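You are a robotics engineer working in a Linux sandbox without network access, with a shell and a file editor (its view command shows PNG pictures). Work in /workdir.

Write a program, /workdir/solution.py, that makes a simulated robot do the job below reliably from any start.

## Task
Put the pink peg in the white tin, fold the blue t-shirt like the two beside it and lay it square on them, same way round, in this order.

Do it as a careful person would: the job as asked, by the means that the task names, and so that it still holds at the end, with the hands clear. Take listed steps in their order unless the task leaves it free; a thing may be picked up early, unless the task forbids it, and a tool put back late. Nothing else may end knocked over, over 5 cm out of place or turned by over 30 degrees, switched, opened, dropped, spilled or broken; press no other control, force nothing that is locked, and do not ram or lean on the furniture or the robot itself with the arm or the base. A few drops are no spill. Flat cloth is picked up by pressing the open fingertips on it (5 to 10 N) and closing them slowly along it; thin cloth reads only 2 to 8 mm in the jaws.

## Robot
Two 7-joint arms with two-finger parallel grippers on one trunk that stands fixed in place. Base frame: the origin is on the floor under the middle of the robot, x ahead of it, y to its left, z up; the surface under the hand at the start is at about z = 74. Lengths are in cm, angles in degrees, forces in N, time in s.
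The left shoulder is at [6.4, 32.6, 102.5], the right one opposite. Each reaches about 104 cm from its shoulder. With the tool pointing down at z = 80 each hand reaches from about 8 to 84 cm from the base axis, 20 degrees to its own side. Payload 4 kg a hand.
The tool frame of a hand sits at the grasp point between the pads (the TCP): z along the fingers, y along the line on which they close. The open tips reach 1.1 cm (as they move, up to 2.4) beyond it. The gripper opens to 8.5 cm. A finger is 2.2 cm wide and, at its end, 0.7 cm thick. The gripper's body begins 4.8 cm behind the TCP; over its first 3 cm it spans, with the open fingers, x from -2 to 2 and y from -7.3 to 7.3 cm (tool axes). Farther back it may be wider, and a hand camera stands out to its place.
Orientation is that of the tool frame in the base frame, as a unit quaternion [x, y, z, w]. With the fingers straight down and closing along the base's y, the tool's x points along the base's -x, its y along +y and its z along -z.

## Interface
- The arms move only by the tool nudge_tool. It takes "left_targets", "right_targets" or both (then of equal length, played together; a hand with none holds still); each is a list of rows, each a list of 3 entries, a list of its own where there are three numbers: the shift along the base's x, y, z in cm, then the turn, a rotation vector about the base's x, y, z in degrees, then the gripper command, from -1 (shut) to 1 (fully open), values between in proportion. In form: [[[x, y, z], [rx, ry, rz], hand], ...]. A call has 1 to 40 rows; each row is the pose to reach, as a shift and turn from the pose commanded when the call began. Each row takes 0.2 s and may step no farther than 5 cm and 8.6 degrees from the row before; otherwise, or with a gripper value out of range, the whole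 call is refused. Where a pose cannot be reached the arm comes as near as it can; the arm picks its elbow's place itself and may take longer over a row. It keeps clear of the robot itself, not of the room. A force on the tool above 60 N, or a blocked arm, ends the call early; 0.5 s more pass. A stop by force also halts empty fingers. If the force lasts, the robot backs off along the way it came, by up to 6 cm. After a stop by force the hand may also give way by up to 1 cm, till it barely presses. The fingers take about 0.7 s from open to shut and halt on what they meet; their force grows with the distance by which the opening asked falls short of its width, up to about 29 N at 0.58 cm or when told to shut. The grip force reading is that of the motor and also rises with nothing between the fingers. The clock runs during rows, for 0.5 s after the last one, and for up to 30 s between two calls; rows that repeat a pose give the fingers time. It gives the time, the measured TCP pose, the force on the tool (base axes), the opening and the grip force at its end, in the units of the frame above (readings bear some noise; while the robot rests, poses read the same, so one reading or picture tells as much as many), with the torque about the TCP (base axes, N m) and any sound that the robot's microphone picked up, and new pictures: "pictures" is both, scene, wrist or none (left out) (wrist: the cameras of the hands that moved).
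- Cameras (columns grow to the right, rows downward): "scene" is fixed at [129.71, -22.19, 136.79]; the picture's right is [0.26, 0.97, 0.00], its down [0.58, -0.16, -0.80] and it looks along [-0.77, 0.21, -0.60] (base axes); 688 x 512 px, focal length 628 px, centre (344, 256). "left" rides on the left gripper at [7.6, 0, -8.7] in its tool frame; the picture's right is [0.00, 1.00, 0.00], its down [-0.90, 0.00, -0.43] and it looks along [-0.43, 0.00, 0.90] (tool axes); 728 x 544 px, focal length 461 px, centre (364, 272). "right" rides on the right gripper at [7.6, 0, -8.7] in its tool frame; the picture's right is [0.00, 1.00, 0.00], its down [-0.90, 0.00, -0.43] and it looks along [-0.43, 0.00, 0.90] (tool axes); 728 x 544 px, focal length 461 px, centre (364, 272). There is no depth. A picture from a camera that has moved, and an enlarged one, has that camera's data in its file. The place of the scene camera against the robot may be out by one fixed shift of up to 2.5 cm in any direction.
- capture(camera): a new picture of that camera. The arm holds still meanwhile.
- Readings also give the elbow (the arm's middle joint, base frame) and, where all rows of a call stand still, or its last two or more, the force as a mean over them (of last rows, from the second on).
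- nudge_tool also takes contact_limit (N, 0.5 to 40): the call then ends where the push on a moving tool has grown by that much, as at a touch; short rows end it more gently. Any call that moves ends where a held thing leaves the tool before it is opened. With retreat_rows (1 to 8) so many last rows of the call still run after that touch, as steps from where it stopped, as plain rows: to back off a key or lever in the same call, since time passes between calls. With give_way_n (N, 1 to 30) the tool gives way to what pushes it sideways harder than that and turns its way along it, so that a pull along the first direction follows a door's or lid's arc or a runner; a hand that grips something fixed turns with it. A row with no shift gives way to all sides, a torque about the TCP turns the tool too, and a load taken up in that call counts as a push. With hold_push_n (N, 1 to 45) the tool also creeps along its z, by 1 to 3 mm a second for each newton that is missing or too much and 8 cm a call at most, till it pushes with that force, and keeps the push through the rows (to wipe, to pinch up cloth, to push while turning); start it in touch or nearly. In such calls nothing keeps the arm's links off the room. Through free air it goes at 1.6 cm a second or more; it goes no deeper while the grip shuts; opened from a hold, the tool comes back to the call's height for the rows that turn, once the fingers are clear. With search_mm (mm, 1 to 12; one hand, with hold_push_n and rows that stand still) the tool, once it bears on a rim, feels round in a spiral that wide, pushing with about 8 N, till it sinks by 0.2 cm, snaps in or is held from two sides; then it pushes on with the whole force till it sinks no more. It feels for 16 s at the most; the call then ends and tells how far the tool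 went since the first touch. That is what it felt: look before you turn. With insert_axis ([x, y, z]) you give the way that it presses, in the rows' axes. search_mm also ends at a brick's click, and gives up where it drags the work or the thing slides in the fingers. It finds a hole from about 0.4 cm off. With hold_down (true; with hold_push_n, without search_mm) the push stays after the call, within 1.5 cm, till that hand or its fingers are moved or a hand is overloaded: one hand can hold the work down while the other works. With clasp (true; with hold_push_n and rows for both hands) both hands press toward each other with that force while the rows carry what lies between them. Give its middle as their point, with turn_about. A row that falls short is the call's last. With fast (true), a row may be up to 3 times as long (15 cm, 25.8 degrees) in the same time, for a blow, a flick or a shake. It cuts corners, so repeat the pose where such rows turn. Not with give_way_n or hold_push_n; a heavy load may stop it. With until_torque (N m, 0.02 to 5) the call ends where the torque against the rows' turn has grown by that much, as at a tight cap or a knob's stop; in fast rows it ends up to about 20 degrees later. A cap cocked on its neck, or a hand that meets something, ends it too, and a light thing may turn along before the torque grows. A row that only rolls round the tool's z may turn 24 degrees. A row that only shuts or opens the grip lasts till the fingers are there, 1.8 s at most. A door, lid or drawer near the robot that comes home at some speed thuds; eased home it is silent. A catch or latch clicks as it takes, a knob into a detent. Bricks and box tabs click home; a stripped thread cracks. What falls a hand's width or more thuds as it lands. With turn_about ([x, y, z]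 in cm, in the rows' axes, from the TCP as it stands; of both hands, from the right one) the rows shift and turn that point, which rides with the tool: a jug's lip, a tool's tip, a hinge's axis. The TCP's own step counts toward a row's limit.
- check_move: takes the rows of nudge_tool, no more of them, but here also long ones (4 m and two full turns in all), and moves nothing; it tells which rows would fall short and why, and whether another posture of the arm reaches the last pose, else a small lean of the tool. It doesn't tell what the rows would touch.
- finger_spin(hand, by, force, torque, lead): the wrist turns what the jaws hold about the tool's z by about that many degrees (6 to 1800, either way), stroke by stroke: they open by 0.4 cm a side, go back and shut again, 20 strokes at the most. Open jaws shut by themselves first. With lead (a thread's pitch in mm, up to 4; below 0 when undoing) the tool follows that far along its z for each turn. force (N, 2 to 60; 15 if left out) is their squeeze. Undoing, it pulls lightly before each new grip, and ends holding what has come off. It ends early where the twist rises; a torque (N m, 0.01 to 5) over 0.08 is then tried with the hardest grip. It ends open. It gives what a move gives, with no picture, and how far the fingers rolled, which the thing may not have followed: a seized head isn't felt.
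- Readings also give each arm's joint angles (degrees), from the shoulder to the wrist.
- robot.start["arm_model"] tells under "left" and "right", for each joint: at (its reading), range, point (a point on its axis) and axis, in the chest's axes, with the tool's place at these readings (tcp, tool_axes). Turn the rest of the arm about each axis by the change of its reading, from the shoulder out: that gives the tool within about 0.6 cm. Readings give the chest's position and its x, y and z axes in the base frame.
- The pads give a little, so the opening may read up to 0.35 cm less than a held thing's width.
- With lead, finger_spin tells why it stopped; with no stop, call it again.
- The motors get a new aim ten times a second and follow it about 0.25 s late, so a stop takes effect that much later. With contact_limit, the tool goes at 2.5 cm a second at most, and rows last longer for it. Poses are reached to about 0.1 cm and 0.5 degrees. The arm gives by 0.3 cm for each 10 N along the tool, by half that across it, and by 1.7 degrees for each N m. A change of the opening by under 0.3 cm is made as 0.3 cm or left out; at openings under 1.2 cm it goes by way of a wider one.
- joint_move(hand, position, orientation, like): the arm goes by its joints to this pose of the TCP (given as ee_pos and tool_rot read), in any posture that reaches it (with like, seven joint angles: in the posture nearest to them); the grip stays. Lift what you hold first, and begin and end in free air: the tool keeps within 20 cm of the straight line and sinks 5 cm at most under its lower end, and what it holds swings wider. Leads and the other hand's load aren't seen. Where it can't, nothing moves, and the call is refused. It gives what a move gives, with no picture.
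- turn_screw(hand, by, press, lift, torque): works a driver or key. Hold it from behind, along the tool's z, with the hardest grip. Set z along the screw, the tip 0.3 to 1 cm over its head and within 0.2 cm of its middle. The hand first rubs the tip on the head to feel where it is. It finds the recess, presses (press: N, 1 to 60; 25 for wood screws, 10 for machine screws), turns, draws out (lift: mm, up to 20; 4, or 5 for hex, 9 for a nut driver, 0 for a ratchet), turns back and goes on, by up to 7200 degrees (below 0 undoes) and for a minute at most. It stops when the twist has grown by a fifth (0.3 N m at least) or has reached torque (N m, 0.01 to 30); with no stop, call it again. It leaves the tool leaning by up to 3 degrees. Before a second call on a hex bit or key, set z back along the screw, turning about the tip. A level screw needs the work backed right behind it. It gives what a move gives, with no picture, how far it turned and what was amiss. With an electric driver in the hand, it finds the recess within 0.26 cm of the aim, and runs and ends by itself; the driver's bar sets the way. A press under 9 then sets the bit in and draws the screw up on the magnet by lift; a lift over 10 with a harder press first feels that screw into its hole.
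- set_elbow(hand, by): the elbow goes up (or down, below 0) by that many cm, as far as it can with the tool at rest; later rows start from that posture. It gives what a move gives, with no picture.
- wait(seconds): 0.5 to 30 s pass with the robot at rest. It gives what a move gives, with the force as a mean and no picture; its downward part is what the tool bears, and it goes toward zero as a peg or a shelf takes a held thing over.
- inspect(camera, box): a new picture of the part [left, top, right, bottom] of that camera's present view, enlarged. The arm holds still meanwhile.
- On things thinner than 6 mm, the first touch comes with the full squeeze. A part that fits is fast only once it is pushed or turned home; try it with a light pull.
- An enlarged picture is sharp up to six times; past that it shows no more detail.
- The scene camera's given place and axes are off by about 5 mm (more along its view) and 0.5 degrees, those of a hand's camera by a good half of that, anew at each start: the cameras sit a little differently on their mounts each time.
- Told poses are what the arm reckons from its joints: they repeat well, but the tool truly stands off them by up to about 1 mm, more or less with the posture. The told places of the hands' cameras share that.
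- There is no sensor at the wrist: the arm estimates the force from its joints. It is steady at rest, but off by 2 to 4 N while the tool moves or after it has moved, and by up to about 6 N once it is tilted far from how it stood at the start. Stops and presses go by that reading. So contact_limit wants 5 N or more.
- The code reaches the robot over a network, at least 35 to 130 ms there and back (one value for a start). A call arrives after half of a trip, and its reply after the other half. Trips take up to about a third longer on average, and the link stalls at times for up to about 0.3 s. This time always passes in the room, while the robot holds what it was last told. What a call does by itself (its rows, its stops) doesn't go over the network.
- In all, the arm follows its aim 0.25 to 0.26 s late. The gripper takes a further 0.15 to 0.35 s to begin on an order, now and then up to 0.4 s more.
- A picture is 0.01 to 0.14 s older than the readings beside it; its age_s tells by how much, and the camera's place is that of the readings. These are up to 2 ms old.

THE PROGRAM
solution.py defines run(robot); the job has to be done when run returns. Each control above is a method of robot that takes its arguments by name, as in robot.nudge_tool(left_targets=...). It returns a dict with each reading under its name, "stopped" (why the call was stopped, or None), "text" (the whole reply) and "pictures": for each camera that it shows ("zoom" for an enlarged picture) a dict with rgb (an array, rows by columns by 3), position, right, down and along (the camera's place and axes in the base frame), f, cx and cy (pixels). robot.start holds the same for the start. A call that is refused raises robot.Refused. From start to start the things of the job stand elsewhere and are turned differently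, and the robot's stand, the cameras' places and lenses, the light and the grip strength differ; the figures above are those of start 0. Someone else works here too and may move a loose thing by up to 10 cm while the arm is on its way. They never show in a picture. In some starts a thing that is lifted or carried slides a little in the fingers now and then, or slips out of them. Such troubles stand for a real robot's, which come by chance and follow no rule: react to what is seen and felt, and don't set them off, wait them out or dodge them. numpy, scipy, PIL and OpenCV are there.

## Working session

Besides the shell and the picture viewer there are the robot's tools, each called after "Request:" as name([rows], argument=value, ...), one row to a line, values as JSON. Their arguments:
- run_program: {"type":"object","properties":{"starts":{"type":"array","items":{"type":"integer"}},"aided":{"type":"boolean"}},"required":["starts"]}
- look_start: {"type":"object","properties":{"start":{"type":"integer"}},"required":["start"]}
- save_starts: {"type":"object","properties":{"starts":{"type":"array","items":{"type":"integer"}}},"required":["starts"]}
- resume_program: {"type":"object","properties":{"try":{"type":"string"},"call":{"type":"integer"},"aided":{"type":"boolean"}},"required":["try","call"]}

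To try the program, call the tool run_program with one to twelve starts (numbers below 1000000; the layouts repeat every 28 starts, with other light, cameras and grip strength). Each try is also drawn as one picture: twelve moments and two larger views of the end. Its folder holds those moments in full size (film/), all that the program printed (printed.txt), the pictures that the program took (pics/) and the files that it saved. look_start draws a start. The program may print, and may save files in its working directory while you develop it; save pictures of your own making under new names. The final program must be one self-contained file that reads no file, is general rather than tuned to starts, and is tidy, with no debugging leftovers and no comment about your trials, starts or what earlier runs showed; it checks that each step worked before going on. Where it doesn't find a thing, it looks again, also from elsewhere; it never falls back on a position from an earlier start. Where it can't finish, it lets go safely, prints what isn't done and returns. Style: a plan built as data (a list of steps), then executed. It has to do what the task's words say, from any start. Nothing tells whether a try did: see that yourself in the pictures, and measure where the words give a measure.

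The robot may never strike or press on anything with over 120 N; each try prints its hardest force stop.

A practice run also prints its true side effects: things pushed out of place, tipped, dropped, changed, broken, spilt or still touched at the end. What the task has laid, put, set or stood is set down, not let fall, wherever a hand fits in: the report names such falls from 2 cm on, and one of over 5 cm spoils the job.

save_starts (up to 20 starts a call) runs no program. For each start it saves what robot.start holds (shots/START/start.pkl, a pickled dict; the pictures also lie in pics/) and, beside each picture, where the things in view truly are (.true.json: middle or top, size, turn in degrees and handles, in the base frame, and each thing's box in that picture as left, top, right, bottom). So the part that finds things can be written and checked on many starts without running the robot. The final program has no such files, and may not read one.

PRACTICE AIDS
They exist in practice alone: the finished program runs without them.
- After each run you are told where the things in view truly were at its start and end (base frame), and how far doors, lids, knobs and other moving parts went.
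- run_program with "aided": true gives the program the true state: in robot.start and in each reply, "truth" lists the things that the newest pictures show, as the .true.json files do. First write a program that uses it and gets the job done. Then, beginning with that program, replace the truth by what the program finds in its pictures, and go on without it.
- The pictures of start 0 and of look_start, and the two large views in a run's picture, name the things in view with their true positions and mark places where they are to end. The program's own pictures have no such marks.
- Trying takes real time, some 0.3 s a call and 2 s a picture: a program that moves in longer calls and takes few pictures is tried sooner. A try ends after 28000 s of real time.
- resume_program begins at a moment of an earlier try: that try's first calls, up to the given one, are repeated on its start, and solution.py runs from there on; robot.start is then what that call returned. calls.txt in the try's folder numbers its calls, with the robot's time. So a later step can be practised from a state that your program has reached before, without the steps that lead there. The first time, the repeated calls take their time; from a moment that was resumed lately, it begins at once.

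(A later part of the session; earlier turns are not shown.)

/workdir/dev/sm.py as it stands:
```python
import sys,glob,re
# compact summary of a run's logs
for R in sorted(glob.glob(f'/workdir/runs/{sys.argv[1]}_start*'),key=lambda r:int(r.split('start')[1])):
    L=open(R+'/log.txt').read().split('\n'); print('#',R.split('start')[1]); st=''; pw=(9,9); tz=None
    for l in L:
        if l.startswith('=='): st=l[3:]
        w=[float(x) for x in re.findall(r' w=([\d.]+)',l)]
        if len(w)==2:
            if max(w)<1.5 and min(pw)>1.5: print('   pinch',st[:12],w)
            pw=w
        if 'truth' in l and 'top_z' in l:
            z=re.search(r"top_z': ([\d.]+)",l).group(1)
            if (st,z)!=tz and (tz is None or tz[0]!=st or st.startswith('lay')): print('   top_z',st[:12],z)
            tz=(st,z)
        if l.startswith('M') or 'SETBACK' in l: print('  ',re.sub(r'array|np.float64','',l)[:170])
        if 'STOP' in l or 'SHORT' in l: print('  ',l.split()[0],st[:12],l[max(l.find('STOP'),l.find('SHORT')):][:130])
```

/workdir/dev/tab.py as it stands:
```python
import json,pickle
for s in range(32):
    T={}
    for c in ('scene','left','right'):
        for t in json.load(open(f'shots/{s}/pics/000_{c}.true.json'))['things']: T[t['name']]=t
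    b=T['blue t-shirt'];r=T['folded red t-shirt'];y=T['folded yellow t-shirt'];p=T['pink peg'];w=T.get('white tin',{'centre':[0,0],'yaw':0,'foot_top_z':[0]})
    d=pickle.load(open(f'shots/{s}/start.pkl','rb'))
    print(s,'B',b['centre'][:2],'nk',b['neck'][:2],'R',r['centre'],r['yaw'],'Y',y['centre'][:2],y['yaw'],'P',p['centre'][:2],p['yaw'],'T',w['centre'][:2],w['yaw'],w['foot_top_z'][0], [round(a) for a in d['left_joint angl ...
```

```bash
cd /workdir; python dev/tab.py; cat dev/lib0.py; ls runs
```

```text
0 B [68.8, 7.7] nk [85.3, 9.7] R [54.2, -27.7, 77.1] -91.0 Y [55.2, -27.5] -94.0 P [51.6, 33.4] -164.0 T [77.2, -29.5] -90.0 74.0 [132, -48, 80] [0, 32, -36]
1 B [61.4, 8.1] nk [77.7, 11.9] R [54.1, -35.2, 77.1] -90.0 Y [55.1, -34.9] -92.0 P [61.0, 29.7] 101.0 T [77.2, -34.5] -90.0 74.0 [-26, 32, -68] [-7, 31, -45]
2 B [68.9, 7.6] nk [85.3, 10.4] R [55.6, -27.5, 77.1] -86.0 Y [56.8, -26.8] -88.0 P [65.0, 33.4] -32.0 T [77.2, -29.5] -90.0 74.0 [-15, 26, -46] [-3, 33, -41]
3 B [68.5, 10.0] nk [84.9, 12.7] R [55.1, -28.2, 77.1] -91.0 Y [56.1, -28.0] -94.0 P [52.5, 28.1] -41.0 T [77.2, -29.5] -90.0 74.0 [1, 12, -25] [-6, 31, -42]
4 B [70.3, 8.1] nk [87.0, 8.9] R [54.7, -27.6, 77.1] -88.0 Y [55.7, -27.1] -90.0 P [53.3, 32.2] -61.0 T [0, 0] 0 0 [-31, 39, -61] [8, 23, -33]
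5 B [67.0, 12.4] nk [83.4, 15.4] R [56.2, -31.4, 77.1] -88.0 Y [57.2, -30.9] -90.0 P [58.1, 32.8] 160.0 T [0, 0] 0 0 [-43, 28, -73] [1, 21, -38]
6 B [67.5, 13.3] nk [83.6, 17.7] R [55.1, -25.9, 77.1] -93.0 Y [56.1, -25.9] -96.0 P [61.1, 40.1] -5.0 T [77.2, -24.5] -90.0 74.0 [36, 29, 66] [-6, 31, -41]
7 B [56.6, 11.2] nk [73.0, 13.9] R [50.4, -27.6, 77.1] -87.0 Y [51.4, -27.0] -90.0 P [51.5, 37.2] 138.0 T [0, 0] 0 0 [-15, 18, -32] [-2, 19, -39]
8 B [66.3, 7.8] nk [83.0, 9.3] R [56.8, -30.0, 77.1] -88.0 Y [57.9, -29.5] -90.0 P [51.4, 27.6] 28.0 T [0, 0] 0 0 [-23, 37, -69] [-19, 20, -58]
9 B [54.5, 13.2] nk [71.2, 14.3] R [52.1, -25.1, 77.1] -86.0 Y [53.3, -24.5] -89.0 P [44.4, 35.5] 174.0 T [0, 0] 0 0 [-33, 27, -63] [13, 19, -24]
10 B [59.8, 6.2] nk [76.1, 9.5] R [56.0, -31.0, 77.1] -77.0 Y [57.0, -29.7] -80.0 P [49.7, 26.2] 93.0 T [0, 0] 0 0 [-23, 39, -70] [1, 21, -39]
11 B [60.4, 13.5] nk [76.9, 16.4] R [55.1, -22.2, 77.1] -88.0 Y [56.2, -21.7] -90.0 P [52.0, 33.2] -168.0 T [0, 0] 0 0 [-19, 22, -44] [8, 21, -32]
12 B [60.3, 14.1] nk [76.9, 16.4] R [51.5, -26.8, 77.1] -89.0 Y [52.5, -26.5] -92.0 P [62.4, 43.1] -47.0 T [72.2, -24.5] -90.0 74.0 [-53, 38, -94] [4, 22, -36]
13 B [62.1, 7.1] nk [78.5, 9.8] R [49.7, -31.4, 77.1] -88.0 Y [50.7, -30.9] -91.0 P [46.5, 33.4] 143.0 T [0, 0] 0 0 [-8, 28, -38] [-16, 15, -49]
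14 B [64.6, 3.8] nk [80.9, 7.3] R [48.9, -30.5, 77.1] -89.0 Y [49.9, -30.1] -91.0 P [45.7, 21.8] 33.0 T [72.2, -34.5] -90.0 74.0 [-2, 22, -43] [-25, 33, -66]
15 B [58.6, 22.8] nk [75.4, 23.4] R [49.9, -18.4, 77.1] -94.0 Y [50.9, -18.4] -96.0 P [58.0, 41.5] 139.0 T [72.2, -19.5] -90.0 74.0 [-47, 39, -90] [6, 22, -33]
16 B [64.1, 9.9] nk [79.6, 16.1] R [55.7, -28.7, 77.1] -94.0 Y [56.7, -28.7] -96.0 P [56.1, 36.2] 125.0 T [0, 0] 0 0 [-31, 44, -67] [2, 21, -38]
17 B [56.2, 16.8] nk [72.6, 19.6] R [51.4, -24.5, 77.1] -89.0 Y [52.4, -24.1] -92.0 P [49.1, 36.6] -92.0 T [72.2, -24.5] -90.0 74.0 [-50, 40, -95] [10, 36, -31]
18 B [57.3, 22.0] nk [73.3, 26.8] R [50.4, -20.0, 77.1] -90.0 Y [51.4, -19.8] -93.0 P [51.7, 45.9] -88.0 T [72.2, -19.5] -90.0 74.0 [24, 22, 46] [14, 36, -25]
19 B [62.3, 1.9] nk [78.8, 4.4] R [56.0, -37.9, 77.1] -90.0 Y [57.0, -37.6] -93.0 P [53.1, 23.4] 76.0 T [77.2, -34.5] -90.0 74.0 [-5, 14, -35] [-27, 31, -66]
20 B [58.8, 15.0] nk [74.8, 19.8] R [50.4, -24.8, 77.1] -95.0 Y [51.4, -25.0] -98.0 P [43.8, 41.9] 113.0 T [72.2, -24.5] -90.0 74.0 [-41, 41, -73] [-1, 31, -37]
21 B [64.1, 1.5] nk [80.6, 4.0] R [55.3, -35.6, 77.1] -85.0 Y [56.5, -34.8] -88.0 P [56.2, 29.8] -163.0 T [77.2, -34.5] -90.0 74.0 [-2, 14, -32] [-23, 32, -64]
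22 B [48.8, 12.8] nk [64.9, 17.3] R [46.7, -27.9, 77.1] -91.0 Y [47.7, -27.7] -94.0 P [57.7, 34.3] 83.0 T [67.2, -24.5] -90.0 74.0 [-11, 20, -28] [15, 23, -25]
23 B [59.3, 14.9] nk [75.4, 19.1] R [51.5, -26.4, 77.1] -81.0 Y [52.6, -25.3] -83.0 P [63.1, 33.1] -174.0 T [72.2, -24.5] -90.0 74.0 [-14, 23, -39] [6, 22, -34]
24 B [55.3, 13.2] nk [71.8, 15.7] R [49.9, -22.1, 77.1] -85.0 Y [51.1, -21.3] -88.0 P [51.6, 41.8] 11.0 T [72.2, -24.5] -90.0 74.0 [-38, 26, -55] [16, 25, -25]
25 B [68.6, 1.8] nk [84.9, 5.3] R [55.6, -32.6, 77.1] -86.0 Y [56.8, -32.0] -89.0 P [47.6, 28.5] -136.0 T [77.2, -34.5] -90.0 74.0 [-28, 26, -58] [-25, 34, -64]
26 B [61.7, 13.7] nk [78.1, 16.7] R [49.0, -26.7, 77.1] -91.0 Y [50.0, -26.5] -94.0 P [56.7, 37.5] 147.0 T [72.2, -29.5] -90.0 74.0 [29, 28, 47] [-8, 30, -46]
27 B [56.2, 4.0] nk [72.8, 4.0] R [51.0, -31.9, 77.1] -100.0 Y [52.0, -32.1] -103.0 P [42.3, 33.9] 159.0 T [72.2, -34.5] -90.0 74.0 [-11, 27, -38] [-26, 33, -64]
28 B [68.8, 7.7] nk [85.3, 9.8] R [54.2, -27.7, 77.1] -91.0 Y [55.2, -27.5] -94.0 P [51.6, 33.5] -164.0 T [0, 0] 0 0 [-23, 22, -48] [1, 22, -39]
29 B [61.4, 8.2] nk [77.7, 12.0] R [54.1, -35.2, 77.1] -90.0 Y [55.1, -34.9] -92.0 P [61.0, 29.7] 101.0 T [77.2, -34.5] -90.0 74.0 [-30, 40, -65] [-16, 32, -51]
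30 B [68.9, 7.6] nk [85.3, 10.4] R [55.6, -27.5, 77.1] -86.0 Y [56.8, -26.8] -88.0 P [65.0, 33.4] -32.0 T [0, 0] 0 0 [-14, 29, -45] [9, 20, -29]
31 B [68.5, 10.0] nk [84.9, 12.7] R [55.1, -28.2, 77.1] -91.0 Y [56.1, -28.0] -94.0 P [52.5, 28.1] -41.0 T [0, 0] 0 0 [-30, 37, -57] [6, 22, -34]
import numpy as np, cv2, pickle, json, time
from scipy.spatial.transform import Rotation as Rot
HANDS=('left','right')
def log(*a):
    with open('log.txt','a') as f: print(*a,file=f)
DOWN=np.diag([-1.,1.,-1.])
def rv(v): return Rot.from_rotvec(np.radians(v)).as_matrix()
def tool(yaw=0.,tilt=0.,toward=0.):
    """fingers down, turned by yaw; then fingers leaned by tilt toward the heading 'toward'"""
    a=np.radians(toward)
    return rv(tilt*np.array([np.sin(a),-np.cos(a),0.]))@rv([0,0,yaw])@DOWN
def gcmd(w): return float(np.clip(w/8.5*2-1,-1,1))
class Bot:
    def __init__(s,robot):
        s.r=robot; s.last=robot.start; s.n=0
        s.w={h:(8.5 if s.last[h+'_gripper_width']>8 else (0 if s.last[h+'_gripper_width']<1.2 else s.last[h+'_gripper_width'])) for h in HANDS}
    def pos(s,h): return np.array(s.last[h+'_ee_pos'],float)
    def rot(s,h): return Rot.from_quat(s.last[h+'_tool_rot']).as_matrix()
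    def report(s,tag=''):
        L=s.last
        log(f"[{tag}] t={L['t']:.1f} stop={L['stopped']}",*[f"| {h[0]} p={np.round(L[h+'_ee_pos'],1).tolist()} F={L[h+'_contact_force']} w={L[h+'_gripper_width']} j={np.round(L[h+'_joint angles']).astype(int).tolist()}" for h in HANDS])
    def play(s,paths,tag='',**kw):
        """paths: hand -> list of (p,R,w), one per row"""
        n=len(next(iter(paths.values())))
        base={h:(s.pos(h),s.rot(h)) for h in paths}
        for a in range(0,n,40):
            args={}
            for h,P in paths.items():
                p0,R0=base[h]
                args[h+'_targets']=[[(np.array(p)-p0).tolist(),np.degrees(Rot.from_matrix(R@R0.T).as_rotvec()).tolist(),gcmd(w)] for p,R,w in P[a:a+40]]
                base[h]=(np.array(P[a:a+40][-1][0]),P[a:a+40][-1][1]); s.w[h]=P[a:a+40][-1][2]
            s.last=s.r.nudge_tool(**args,**kw)
            if s.last['stopped']: break
        s.report(tag)
        return s.last
    def go(s,step=4.5,tag='',hold=0,turn=8.0,ease=False,**kw):
        """left=/right= list of waypoints (p,R,w) (None keeps)"""
        W={h:kw.pop(h) for h in HANDS if h in kw}
        W={h:([v] if isinstance(v,tuple) else v) for h,v in W.items()}
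        cur={h:(s.pos(h),s.rot(h),s.w[h]) for h in W}
        paths={h:[] for h in W}
        for i in range(max(len(v) for v in W.values())):
            nx={}
            n=1
            for h in W:
                t=tuple(W[h][min(i,len(W[h])-1)])+(None,None)
                nx[h]=tuple(cur[h][k] if t[k] is None else t[k] for k in range(3))
                nx[h]=(np.array(nx[h][0],float),)+nx[h][1:]
                ang=np.degrees(Rot.from_matrix(nx[h][1]@cur[h][1].T).magnitude())
                n=max(n,int(np.ceil(np.linalg.norm(nx[h][0]-cur[h][0])/step)),int(np.ceil(ang/turn)))
            for h in W:
                v=Rot.from_matrix(nx[h][1]@cur[h][1].T).as_rotvec()
                for k in range(1,n+1):
                    u=k/n
                    paths[h].append((cur[h][0]+(nx[h][0]-cur[h][0])*u,Rot.from_rotvec(v*u).as_matrix()@cur[h][1],cur[h][2]+(nx[h][2]-cur[h][2])*u))
            cur=nx
        for h in W: paths[h]+=[paths[h][-1]]*hold
        return s.play(paths,tag,**kw)
    def grip(s,rows=1,tag='grip',hold=0,**kw):
        W={h:kw.pop(h) for h in HANDS if h in kw}
        return s.play({h:[(s.pos(h),s.rot(h),s.w[h]+(w-s.w[h])*min(1,k/rows)) for k in range(1,rows+1+hold)] for h,w in W.items()},tag,**kw)
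    def shot(s,cam,name=None):
        d=s.r.capture(camera=cam); P=d['pictures'][cam]
        s.n+=1
        pickle.dump(P,open(f'{name or s.n}_{cam}.pkl','wb'))
        for t in d.get('truth',[]) if isinstance(d.get('truth',[]),list) else d['truth'].get('things',[]):
            if t['name']=='blue t-shirt': log('   truth',name,{k:v for k,v in t.items() if k not in('box','name')})
        return P
def project(P,X):
    d=np.asarray(X,float)-P['position']
    z=d@P['along']
    return np.stack([P['cx']+P['f']*(d@P['right'])/z,P['cy']+P['f']*(d@P['down'])/z],-1)
def backproject(P,uv,z):
    uv=np.asarray(uv,float)
    d=P['along']+((uv[...,0]-P['cx'])/P['f'])[...,None]*P['right']+((uv[...,1]-P['cy'])/P['f'])[...,None]*P['down']
    return P['position']+d*((z-P['position'][2])/d[...,2])[...,None]
def ortho(P,z=74.2,x=(30,100),y=(-50,55),res=0.125):
    xs=np.arange(x[0],x[1],res); ys=np.arange(y[0],y[1],res)
    X=np.stack(np.broadcast_arrays(xs[:,None],ys[None,:],z),-1)
    uv=project(P,X).astype(np.float32)
    return cv2.remap(P['rgb'],uv[...,0],uv[...,1],cv2.INTER_LINEAR)
def grid(im,x=(30,100),y=(-50,55),res=0.125):
    im=im.copy(); o=im.copy()
    for a in range(int(np.ceil(x[0]/10)*10),int(x[1]),10):
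        r=int((a-x[0])/res); cv2.line(o,(0,r),(im.shape[1],r),(255,255,0),1); cv2.putText(im,str(a),(0,r-2),0,.4,(255,255,0),1); cv2.putText(o,str(a),(0,r-2),0,.4,(255,255,0),1)
    for a in range(int(np.ceil(y[0]/10)*10),int(y[1]),10):
        c=int((a-y[0])/res); cv2.line(o,(c,0),(c,im.shape[0]),(255,255,0),1); cv2.putText(im,str(a),(c+2,12),0,.4,(255,255,0),1); cv2.putText(o,str(a),(c+2,12),0,.4,(255,255,0),1)
    return cv2.addWeighted(im,.7,o,.3,0)
003_start14
004_start14
005_start14
005_start2
005_start22
006_start14
006_start15
006_start25
007_start110
007_start138
007_start166
007_start194
007_start222
007_start26
007_start54
007_start82
008_start0
008_start1
008_start10
008_start14
008_start15
008_start18
008_start19
008_start2
008_start22
008_start23
008_start24
008_start27
009_start106
009_start131
009_start15
009_start150
009_start42
009_start58
```

```bash
cd /workdir && python dev/st.py 009 && python dev/sm.py 009
```

```text
# 15
   top_z spread_and_f 79.9
   pinch spread_and_f [0.28, 0.33]
   top_z fold_second_ 76.9
   M1 hem [-0.2 25.9] tip [32.2 33.7] top 43.1 collar 1.1 14.0 line 98.4 -11.2
   pinch fold_second_ [0.25, 0.2]
   top_z fold_in_half 77.5
   M width [18.3 16.8] head 99.2
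   M2 hem -1.1 top 42.9 {'left': ([39.85206336,  6.80871728]), 'right': ([41.12732935, -6.80871728])}
   pinch fold_in_half [0.45, 0.15]
   top_z lay_on_pile 77.9
   M width [18.2 18.3] head 99.9
   M3 -1.1 21.7 {'left': ([2.60419735, 7.10052269]), 'right': ([ 1.870684  , -7.10052269])}
   pinch lay_on_pile [0.75, 0.55]
   top_z lay_on_pile 82.4
# 42
   SETBACK the fingers did not close on the peg
# 58
   top_z spread_and_f 79.9
   53 spread_and_f SHORT left hand out of reach, approached as far as the arm can: row 10 (row 10: the arm would meet the other arm; short by 1.2 cm 
   SETBACK stopped in row 10 (left hand): the arm was blocked (arm near the other arm); the commanded pose is now the measured one
# 106
   top_z spread_and_f 79.9
   pinch spread_and_f [0.36, 0.29]
   top_z fold_second_ 76.5
   M1 hem [-0.9 25.9] tip [31.9 34.2] top 42.7 collar 1.8 14.9 line 100.5 -10.0
   pinch fold_second_ [0.23, 0.23]
   top_z fold_in_half 77.1
   M width [17.2 15.7] head 102.2
   M2 hem -1.3 top 42.5 {'left': ([40.01674002,  6.27021095]), 'right': ([39.3553407 , -6.27021095])}
   pinch fold_in_half [0.48, 0.36]
   top_z lay_on_pile 78.4
   M width [16.9 17.1] head 104.8
   M3 -3.0 20.3 {'left': ([0.39569749, 6.43218317]), 'right': ([ 0.78543735, -6.43218317])}
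   pinch lay_on_pile [0.72, 0.68]
   top_z lay_on_pile 82.8
# 131
   top_z spread_and_f 79.9
   pinch spread_and_f [0.45, 0.38]
   top_z fold_second_ 76.6
   M1 hem [-0.2 24.8] tip [31.7 33.1] top 42.6 collar 0.7 13.8 line 99.6 -10.5
   pinch fold_second_ [0.28, 0.32]
   top_z fold_in_half 76.3
   M width [17.  16.8] head 100.0
   M2 hem -0.9 top 42.4 {'left': ([39.52821754,  6.81647413]), 'right': ([40.24345172, -6.81647413])}
   pinch fold_in_half [0.56, 0.35]
   89 fold_in_half SHORT left hand out of reach, approached as far as the arm can: row 1 (row 1: joint 4 at its end (1 is at the shoulder); short by 
   top_z lay_on_pile 77.7
   M width [18.4 17.2] head 103.0
   M3 -4.9 19.9 {'left': ([-1.22813374,  7.20387371]), 'right': ([-2.1021025 , -7.20387371])}
   pinch lay_on_pile [0.38, 0.53]
   top_z lay_on_pile 82.4
# 150
   top_z spread_and_f 79.9
   pinch spread_and_f [0.4, 0.35]
   top_z fold_second_ 76.8
   M1 hem [-2.6 24.8] tip [30.1 34.4] top 41.3 collar 2.6 15.2 line 99.2 -11.0
   pinch fold_second_ [0.33, 0.24]
   top_z fold_in_half 77.1
   M width [16.9 18.3] head 89.8
   M2 hem -2.2 top 40.8 {'left': ([37.9202914 ,  7.54505706]), 'right': ([37.86532818, -7.54505706])}
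   pinch fold_in_half [0.2, 0.24]
   88 fold_in_half SHORT left hand out of reach, approached as far as the arm can: row 5 (row 5: joint 4 at its end (1 is at the shoulder); short by 
   89 fold_in_half SHORT left hand out of reach, approached as far as the arm can: row 2 (row 2: joint 4 at its end (1 is at the shoulder); short by 
   90 lay_on_pile SHORT right hand out of reach, approached as far as the arm can: row 8 (row 8: joint 7 at its end (1 is at the shoulder); short by
   top_z lay_on_pile 78.6
   M width [17.7 19.7] head 91.1
   M3 -1.7 20.8 {'left': ([1.49035934, 6.86473097]), 'right': ([ 2.50408102, -6.86473097])}
   pinch lay_on_pile [0.92, 0.79]
   103 lay_on_pile SHORT left hand out of reach, approached as far as the arm can: row 2 (row 2: the arm would meet the other arm; short by 1.1 cm an
   top_z lay_on_pile 84.0
```

View /workdir/start0/pics/000_scene.png

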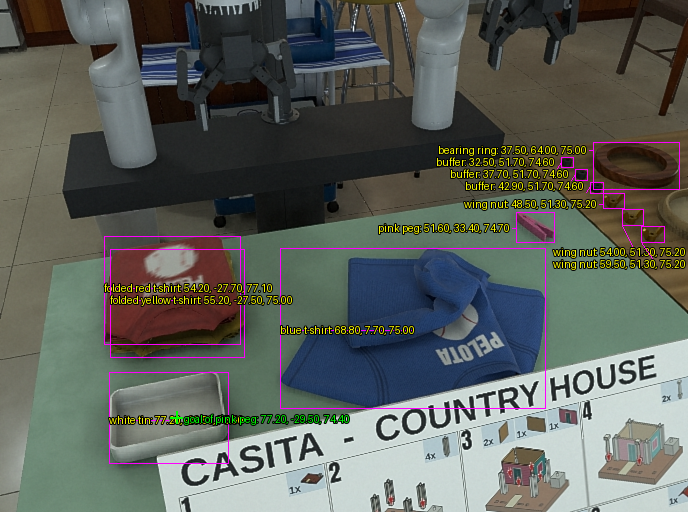

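View /workdir/view/a.png

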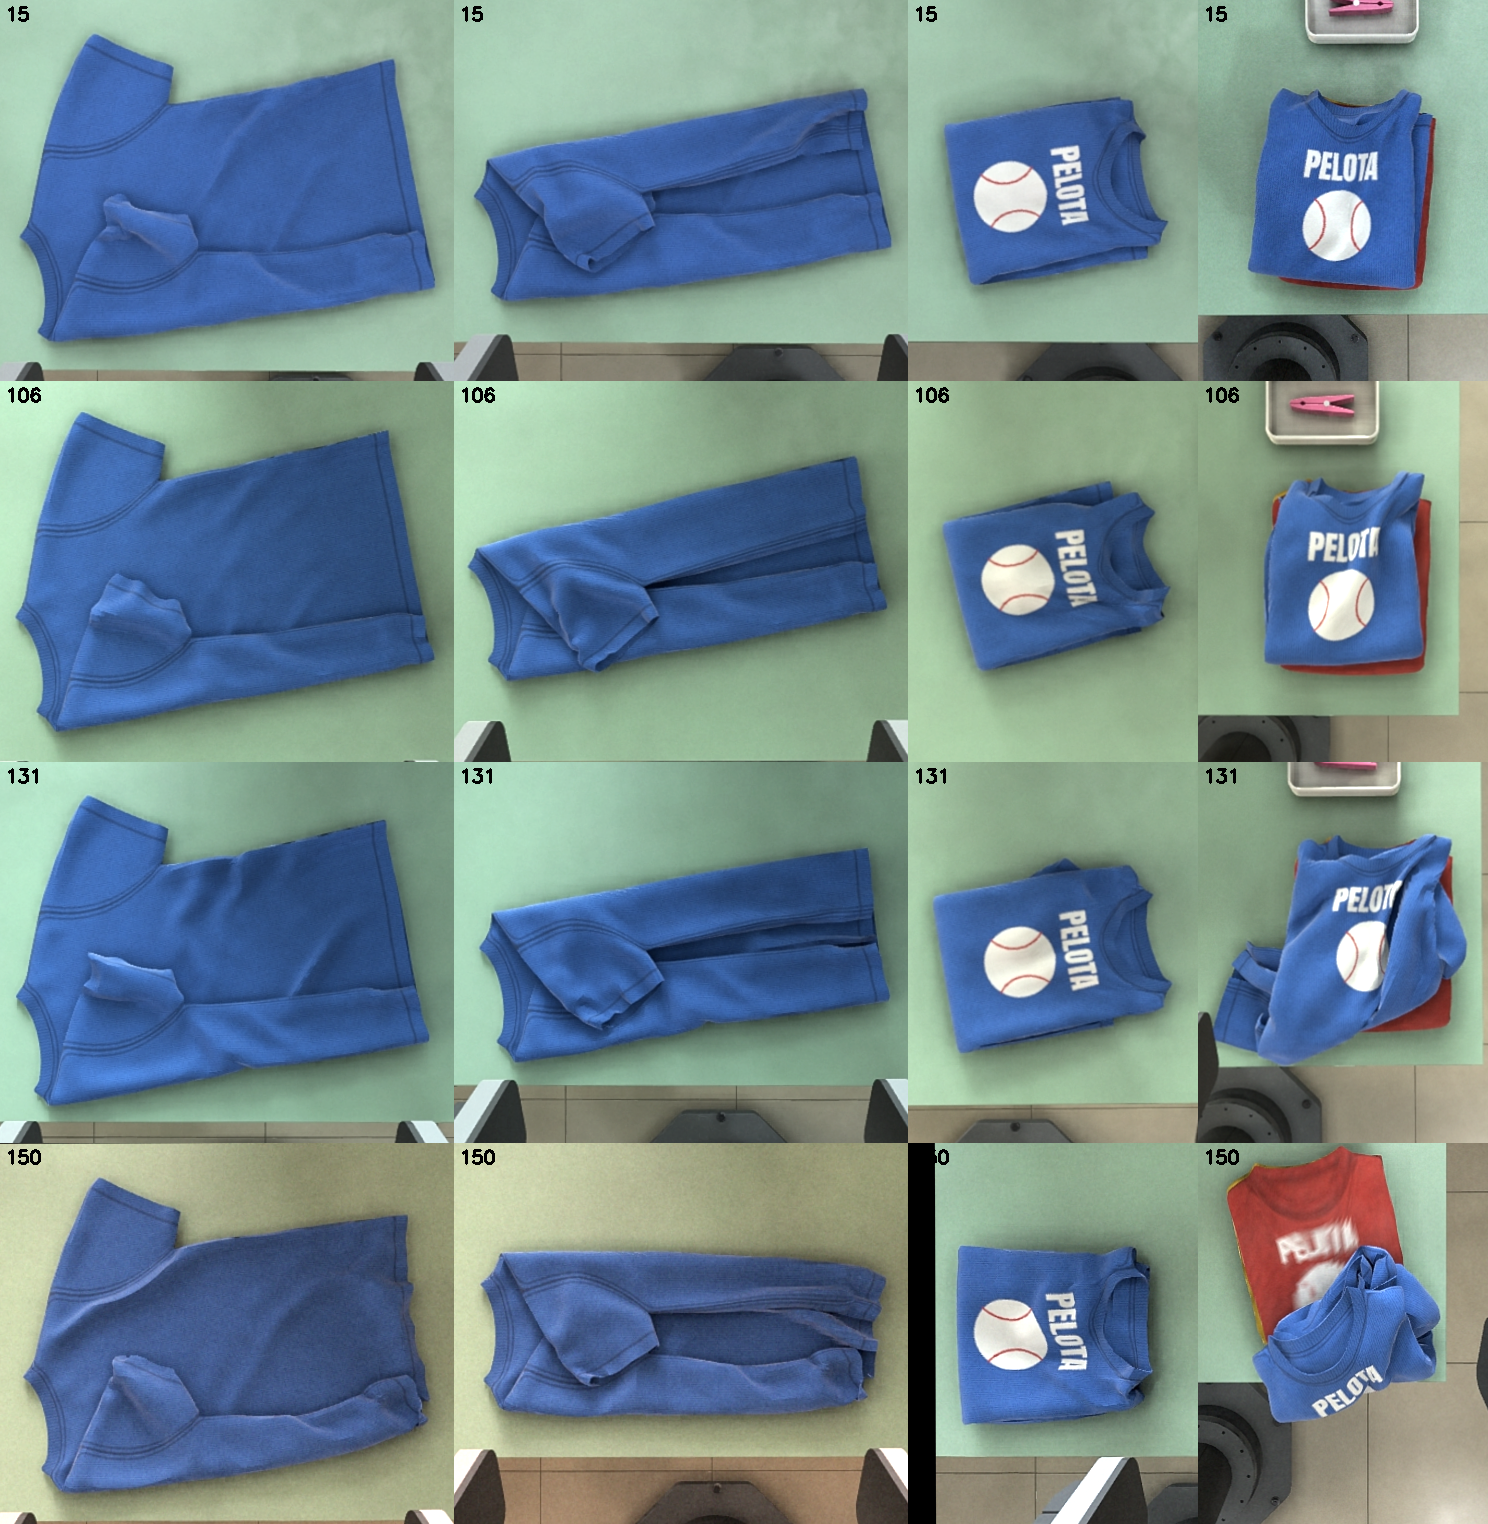

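```bash
cd /workdir && sed -n '/== spread/,$p' runs/009_start106/log.txt | cut -c1-230 | grep -v shot; ls runs/009_start106 | head -50 | tr '\n' ' '
```

```text
== spread_and_fold_first_side
47 mv t=90.7 |l [47.4,34.0,102.3] Fz=0.2 w=3.41 j=[-21,7,-22,106,4,52,-2] |r [44.9,-28.0,119.0] Fz=-1.5 w=8.52 j=[-29,-8,-33,91,-2,70,-4]  
   truth {'top_z': 79.9, 'corners': [[33.1, 2.7, 74.2], [57.8, -9.2, 74.3], [65.3, 21.8, 74.8], [44.7, 30.8, 74.2]], 'own_corners': [[39.7, 24.3, 74.2], [33.1, 2.7, 74.2], [58.7, -8.4, 74.3], [45.9, 30.8, 74.1]], 'neck': [64.9, 17
    find_pile [46.63, -27.64, -0.19, 21.46, 17.72]
49 mv t=93.3 |l [46.9,10.0,118.8] Fz=0.3 w=8.52 j=[6,9,-40,78,24,77,-47] |r [47.4,-34.1,102.2] Fz=-0.7 w=8.52 j=[-29,8,-30,106,5,52,-3]  
   truth {'top_z': 79.9, 'corners': [[33.1, 2.7, 74.2], [57.8, -9.2, 74.3], [65.3, 21.8, 74.8], [44.7, 30.8, 74.2]], 'own_corners': [[39.7, 24.3, 74.2], [33.1, 2.7, 74.2], [58.7, -8.4, 74.3], [45.9, 30.8, 74.1]], 'neck': [64.9, 17
51 mv t=96.4 |l [58.6,-6.4,85.8] Fz=-0.6 w=3.56 j=[18,56,-42,65,38,61,-11] |r [34.7,3.8,85.6] Fz=0.1 w=3.52 j=[32,38,-32,97,24,52,-81]  
   truth {'top_z': 79.9, 'corners': [[33.1, 2.7, 74.2], [57.8, -9.2, 74.3], [65.3, 21.8, 74.8], [44.7, 30.8, 74.2]], 'own_corners': [[39.7, 24.3, 74.2], [33.1, 2.7, 74.2], [58.7, -8.4, 74.3], [45.9, 30.8, 74.1]], 'neck': [64.9, 17
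   truth {'top_z': 79.9, 'corners': [[33.1, 2.7, 74.2], [57.8, -9.2, 74.3], [65.3, 21.8, 74.8], [44.7, 30.8, 74.2]], 'own_corners': [[39.7, 24.3, 74.2], [33.1, 2.7, 74.2], [58.7, -8.4, 74.3], [45.9, 30.8, 74.1]], 'neck': [64.9, 17
54 mv t=97.8 |l [58.6,-6.6,77.1] Fz=-1.1 w=3.56 j=[19,63,-39,68,42,52,-14] |r [34.6,3.8,76.9] Fz=1.5 w=3.52 j=[35,46,-26,102,29,39,-85]  
55 mv t=99.0 |l [58.8,-6.7,76.6] Fz=6.8 w=3.56 j=[19,63,-38,68,42,52,-14] |r [34.6,3.8,76.5] Fz=3.1 w=3.52 j=[36,46,-25,102,30,39,-85]  
56 mv t=104.6 |l [58.8,-6.8,76.8] Fz=6.2 w=0.36 j=[19,63,-38,68,42,52,-14] |r [34.6,3.9,76.6] Fz=5.9 w=0.29 j=[36,46,-25,102,29,38,-85]  
57 mv t=105.8 |l [57.7,-4.6,86.2] Fz=-1.2 w=0.36 j=[16,54,-41,69,37,59,-11] |r [34.6,3.8,82.4] Fz=-1.2 w=0.29 j=[33,40,-29,100,25,46,-82]  
58 mv t=110.7 |l [78.1,28.9,125.6] Fz=-2.3 w=0.36 j=[-1,31,-22,44,32,65,-42] |r [83.3,-1.4,117.5] Fz=-0.9 w=0.29 j=[16,49,-37,34,50,58,4]  
59 mv t=115.9 |l [28.4,20.5,79.3] Fz=0.9 w=0.36 j=[11,27,-22,139,29,19,-84] |r [41.7,-8.8,77.8] Fz=-0.4 w=0.29 j=[10,45,-36,108,40,40,-25]  
60 mv t=119.0 |l [52.8,24.8,77.5] Fz=-0.4 w=0.29 j=[-6,46,-25,99,27,41,-58] |r [48.7,-7.7,77.5] Fz=-0.7 w=0.29 j=[9,51,-36,95,38,47,-17]  
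61 mv t=120.4 |l [52.7,24.8,77.5] Fz=-0.6 w=3.96 j=[-6,46,-25,99,27,41,-58] |r [48.7,-7.7,77.5] Fz=-1.6 w=3.96 j=[9,51,-36,95,38,47,-17]  
62 mv t=121.6 |l [52.7,24.8,80.0] Fz=-0.2 w=3.96 j=[-7,43,-26,99,25,44,-56] |r [48.7,-7.7,79.9] Fz=-1.8 w=3.96 j=[7,49,-39,94,38,50,-16]  
63 mv t=122.8 |l [52.8,24.8,87.0] Fz=0.2 w=3.96 j=[-9,37,-29,95,21,54,-53] |r [48.8,-7.7,87.0] Fz=-1.5 w=3.96 j=[5,43,-42,90,32,59,-12]  
== fold_second_side
64 mv t=125.6 |l [40.9,12.2,118.9] Fz=0.7 w=8.52 j=[0,-1,-42,86,17,76,-44] |r [47.3,-34.0,102.2] Fz=-2.7 w=3.96 j=[-37,9,-41,106,8,53,-6]  
   truth {'top_z': 76.5, 'corners': [[37.5, 30.3, 75.1], [45.3, -10.6, 75.4], [70.0, -5.7, 74.2], [72.0, 27.7, 74.2]], 'own_corners': [[70.0, -5.7, 74.2], [49.6, -9.4, 74.7], [53.9, 24.7, 74.5], [71.1, 28.4, 74.1]], 'neck': [45.2,
M1 hem [-0.9 25.9] tip [31.9 34.2] top 42.7 collar 1.8 14.9 line 100.5 -10.0
66 mv t=129.3 |l [70.6,27.6,85.6] Fz=1.5 w=3.52 j=[-8,61,-37,51,32,77,49] |r [69.0,-4.8,85.5] Fz=-2.0 w=3.68 j=[14,70,-47,33,43,87,63]  
   truth {'top_z': 76.5, 'corners': [[37.5, 30.3, 75.1], [45.3, -10.6, 75.4], [70.0, -5.7, 74.2], [72.0, 27.7, 74.2]], 'own_corners': [[70.0, -5.7, 74.2], [49.6, -9.4, 74.7], [53.9, 24.7, 74.5], [71.1, 28.4, 74.1]], 'neck': [45.2,
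   truth {'top_z': 76.5, 'corners': [[37.5, 30.3, 75.1], [45.3, -10.6, 75.4], [70.0, -5.7, 74.2], [72.0, 27.7, 74.2]], 'own_corners': [[70.0, -5.7, 74.2], [49.6, -9.4, 74.7], [53.9, 24.7, 74.5], [71.1, 28.4, 74.1]], 'neck': [45.2,
69 mv t=130.9 |l [70.7,27.5,76.9] Fz=-0.3 w=3.52 j=[-8,67,-36,55,36,68,46] |r [68.9,-4.8,76.9] Fz=-1.1 w=3.68 j=[13,74,-46,39,45,78,60]  
70 mv t=132.1 |l [70.7,27.5,76.5] Fz=7.5 w=3.56 j=[-8,67,-36,55,36,67,47] |r [69.0,-4.8,76.5] Fz=5.2 w=3.68 j=[13,75,-46,39,45,77,60]  
71 mv t=133.5 |l [70.7,27.4,76.6] Fz=6.6 w=0.23 j=[-8,67,-36,55,36,67,46] |r [69.0,-4.8,76.6] Fz=6.5 w=0.23 j=[12,74,-46,40,45,77,60]  
72 mv t=134.3 |l [70.7,27.5,77.3] Fz=-0.9 w=0.23 j=[-8,66,-36,55,36,68,46] |r [69.0,-4.9,76.9] Fz=-1.6 w=0.23 j=[12,74,-45,39,45,77,60]  
73 mv t=137.8 |l [42.5,21.9,78.1] Fz=1.2 w=0.23 j=[-8,40,-35,118,41,34,24] |r [58.8,-6.7,77.6] Fz=0.0 w=0.23 j=[5,63,-46,72,45,64,46]  
74 mv t=139.2 |l [42.5,21.9,78.1] Fz=1.1 w=3.04 j=[-8,40,-35,118,41,34,24] |r [58.8,-6.6,77.6] Fz=-0.3 w=3.04 j=[5,63,-46,72,45,64,46]  
75 mv t=141.0 |l [38.1,21.1,80.6] Fz=0.8 w=3.04 j=[-8,35,-39,124,39,34,21] |r [54.3,-7.5,80.2] Fz=-0.9 w=3.04 j=[4,56,-47,82,44,61,42]  
76 mv t=142.2 |l [38.0,21.2,87.6] Fz=0.3 w=3.04 j=[-17,27,-49,119,28,46,30] |r [54.4,-7.4,87.2] Fz=-0.6 w=3.04 j=[2,52,-51,78,40,69,44]  
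== fold_in_half
77 mv t=145.8 |l [41.4,10.6,119.0] Fz=-1.8 w=8.52 j=[-8,3,-56,84,21,77,-49] |r [47.4,-34.0,102.1] Fz=-1.4 w=3.04 j=[-37,9,-40,106,8,52,-6]  
   truth {'top_z': 77.1, 'corners': [[39.1, 30.7, 75.1], [47.0, -10.5, 75.4], [63.6, -7.2, 74.2], [53.7, 34.2, 74.4]], 'own_corners': [[56.7, -8.3, 75.1], [51.4, -9.2, 74.7], [54.9, 24.9, 74.8], [40.9, 22.1, 76.1]], 'neck': [46.8,
M width [17.2 15.7] head 102.2
M2 hem -1.3 top 42.5 {'left': array([40.01674002,  6.27021095]), 'right': array([39.3553407 , -6.27021095])}
79 mv t=149.7 |l [52.7,32.7,85.5] Fz=1.7 w=3.52 j=[-24,40,-38,97,30,54,-38] |r [40.1,29.2,85.8] Fz=-1.1 w=3.31 j=[56,57,-30,62,52,60,-76]  
   truth {'top_z': 77.1, 'corners': [[39.1, 30.7, 75.1], [47.0, -10.5, 75.4], [63.6, -7.2, 74.2], [53.7, 34.2, 74.4]], 'own_corners': [[56.7, -8.3, 75.1], [51.4, -9.2, 74.7], [54.9, 24.9, 74.8], [40.9, 22.1, 76.1]], 'neck': [46.8,
   truth {'top_z': 77.1, 'corners': [[39.1, 30.7, 75.1], [47.0, -10.5, 75.4], [63.6, -7.2, 74.2], [53.7, 34.2, 74.4]], 'own_corners': [[56.7, -8.3, 75.1], [51.4, -9.2, 74.7], [54.9, 24.9, 74.8], [40.9, 22.1, 76.1]], 'neck': [46.8,
82 mv t=151.2 |l [52.8,32.6,76.9] Fz=2.7 w=3.52 j=[-20,48,-32,101,36,42,-44] |r [40.2,29.3,77.2] Fz=0.2 w=3.31 j=[57,63,-28,65,57,51,-82]  
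83 mv t=152.3 |l [52.8,32.6,76.7] Fz=4.2 w=3.52 j=[-20,48,-32,101,36,42,-44] |r [40.4,29.4,76.9] Fz=4.5 w=3.35 j=[57,64,-27,64,57,51,-82]  
84 mv t=157.9 |l [52.9,32.6,76.8] Fz=6.4 w=0.48 j=[-20,48,-32,101,36,41,-44] |r [40.8,29.5,76.9] Fz=7.7 w=0.36 j=[57,64,-27,64,57,51,-82]  
85 mv t=158.8 |l [52.7,32.6,77.4] Fz=0.7 w=0.44 j=[-20,47,-32,101,36,42,-43] |r [40.6,29.4,77.2] Fz=-1.3 w=0.36 j=[57,64,-27,64,57,52,-82]  
86 mv t=163.3 |l [60.8,-4.8,79.2] Fz=1.2 w=0.44 j=[24,66,-32,48,31,72,-60] |r [47.4,-7.1,79.0] Fz=2.8 w=0.36 j=[30,37,-8,122,98,11,-111]  
87 mv t=164.7 |l [60.8,-4.8,79.2] Fz=0.1 w=3.04 j=[24,66,-32,48,31,72,-61] |r [47.4,-7.1,79.0] Fz=1.6 w=3.04 j=[30,37,-8,122,98,11,-111]  
88 mv t=166.6 |l [61.7,-8.7,81.7] Fz=0.0 w=3.04 j=[29,70,-32,33,30,81,-58] |r [48.3,-11.0,81.4] Fz=-2.8 w=3.04 j=[42,32,17,124,101,-5,-111]  
89 mv t=168.0 |l [61.7,-8.6,88.6] Fz=0.9 w=3.04 j=[31,67,-31,26,28,90,-56] |r [48.3,-11.0,88.5] Fz=-0.1 w=3.04 j=[65,27,48,121,128,-23,-138]  
== lay_on_pile
90 mv t=171.5 |l [47.4,34.0,102.2] Fz=1.0 w=3.04 j=[-44,10,-49,106,11,53,-9] |r [40.5,-27.7,118.8] Fz=-1.6 w=8.52 j=[109,30,141,98,148,-83,-150]  
   truth {'top_z': 78.4, 'corners': [[42.9, 8.3, 74.8], [48.4, -11.8, 77.1], [61.9, -9.0, 75.9], [58.8, 12.1, 75.0]], 'own_corners': [[56.6, -7.3, 75.1], [51.6, -8.3, 74.6], [59.5, -1.4, 76.2], [58.7, 3.4, 75.1]], 'neck': [55.0, -
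    find_pile [46.62, -27.67, -0.27, 21.51, 17.66]
92 mv t=174.1 |l [47.4,34.0,102.2] Fz=1.5 w=3.04 j=[-45,10,-50,106,11,53,-9] |r [44.1,0.0,118.9] Fz=-2.1 w=8.52 j=[90,56,130,71,117,-108,-175]  
   truth {'top_z': 78.4, 'corners': [[42.9, 8.3, 74.8], [48.4, -11.8, 77.1], [61.9, -9.0, 75.9], [58.8, 12.1, 75.0]], 'own_corners': [[56.6, -7.3, 75.1], [51.6, -8.3, 74.6], [59.5, -1.4, 76.2], [58.7, 3.4, 75.1]], 'neck': [55.0, -
M width [16.9 17.1] head 104.8
M3 -3.0 20.3 {'left': array([0.39569749, 6.43218317]), 'right': array([ 0.78543735, -6.43218317])}
94 mv t=177.3 |l [61.6,-6.8,86.0] Fz=0.5 w=6.04 j=[21,59,-40,56,40,66,-26] |r [49.0,-10.3,86.2] Fz=-2.2 w=6.04 j=[67,63,91,118,91,-87,-69]  
   truth {'top_z': 78.4, 'corners': [[42.9, 8.3, 74.8], [48.4, -11.8, 77.1], [61.9, -9.0, 75.9], [58.8, 12.1, 75.0]], 'own_corners': [[56.6, -7.3, 75.1], [51.6, -8.3, 74.6], [59.5, -1.4, 76.2], [58.7, 3.4, 75.1]], 'neck': [55.0, -
   truth {'top_z': 78.4, 'corners': [[42.9, 8.3, 74.8], [48.4, -11.8, 77.1], [61.9, -9.0, 75.9], [58.8, 12.1, 75.0]], 'own_corners': [[56.6, -7.3, 75.1], [51.6, -8.3, 74.6], [59.5, -1.4, 76.2], [58.7, 3.4, 75.1]], 'neck': [55.0, -
97 mv t=178.7 |l [61.6,-6.8,77.5] Fz=-1.2 w=6.08 j=[21,65,-38,61,43,56,-29] |r [49.0,-10.3,77.5] Fz=0.4 w=6.04 j=[64,72,81,121,79,-85,-62]  
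98 mv t=179.9 |l [61.8,-6.9,76.4] Fz=0.4 w=6.08 j=[21,66,-37,60,43,56,-29] |r [49.2,-10.0,76.9] Fz=1.5 w=6.04 j=[64,72,81,121,78,-84,-62]  
99 mv t=182.3 |l [61.7,-7.2,76.8] Fz=7.3 w=0.72 j=[21,66,-37,61,43,55,-29] |r [49.5,-9.8,76.8] Fz=7.6 w=0.68 j=[64,72,80,120,77,-84,-62]  
100 mv t=188.2 |l [37.7,-20.8,104.6] Fz=-0.7 w=0.64 j=[38,40,-39,58,19,75,-84] |r [37.5,-34.4,104.8] Fz=-0.2 w=0.68 j=[50,23,90,102,150,-92,-31]  
101 mv t=191.8 |l [55.0,-21.0,81.8] Fz=-0.3 w=0.64 j=[32,67,-36,44,24,64,-69] |r [55.2,-34.3,81.8] Fz=-0.5 w=0.68 j=[23,58,62,89,121,-81,-23]  
102 mv t=193.7 |l [55.1,-20.8,81.7] Fz=-0.6 w=4.56 j=[32,67,-35,44,24,64,-69] |r [55.2,-34.3,81.8] Fz=-2.0 w=4.49 j=[23,58,62,89,121,-81,-24]  
103 mv t=195.0 |l [55.1,-20.8,84.2] Fz=1.1 w=4.56 j=[33,66,-35,42,24,67,-68] |r [55.3,-34.4,84.2] Fz=-4.6 w=4.49 j=[23,55,63,88,123,-83,-25]  
104 mv t=196.2 |l [55.0,-20.8,91.3] Fz=1.1 w=4.56 j=[34,62,-35,35,22,76,-67] |r [55.2,-34.5,91.3] Fz=-1.1 w=4.49 j=[24,49,65,84,128,-89,-30]  
105 mv t=200.0 |l [47.4,34.0,102.1] Fz=0.4 w=4.56 j=[-44,10,-48,106,10,53,-8] |r [43.6,-27.6,118.8] Fz=-2.1 w=8.52 j=[78,42,139,95,129,-100,-132]  
   truth {'top_z': 82.8, 'corners': [[37.6, -18.3, 79.2], [38.6, -35.6, 79.2], [57.8, -35.7, 80.3], [57.4, -21.5, 78.6]], 'own_corners': [[53.4, -25.5, 79.7], [54.4, -30.0, 78.6], [50.0, -21.1, 81.8], [46.0, -19.9, 79.6]], 'neck':
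offsets {'left': array([ 0.35619239, -0.13120137]), 'right': array([-0.24524818,  0.4864827 ])}
004_survey_right.pkl 006_survey_right.pkl 008_survey_left.pkl 010_pass_p_right.pkl 012_pass_p_left.pkl 014_pass_p_left.pkl 016_pass_p_left.pkl 027_pass_p_right.pkl 029_put_pe_right.pkl 031_put_pe_right.pkl 033_put_pe_right.pkl 039_put_pe_right.pkl 046_put_pe_right.pkl 048_c1_right.pkl 050_c1_left.pkl 052_c1_right.pkl 053_c1_left.pkl 065_c2_left.pkl 067_c2_left.pkl 068_c2_right.pkl 078_c3_left.pkl 080_c3_left.pkl 081_c3_right.pkl 091_c4_right.pkl 093_c4_right.pkl 095_c4_left.pkl 096_c4_right.pkl 106_c4_right.pkl calls.txt film film.png log.txt pics printed.txt solution.py 
```

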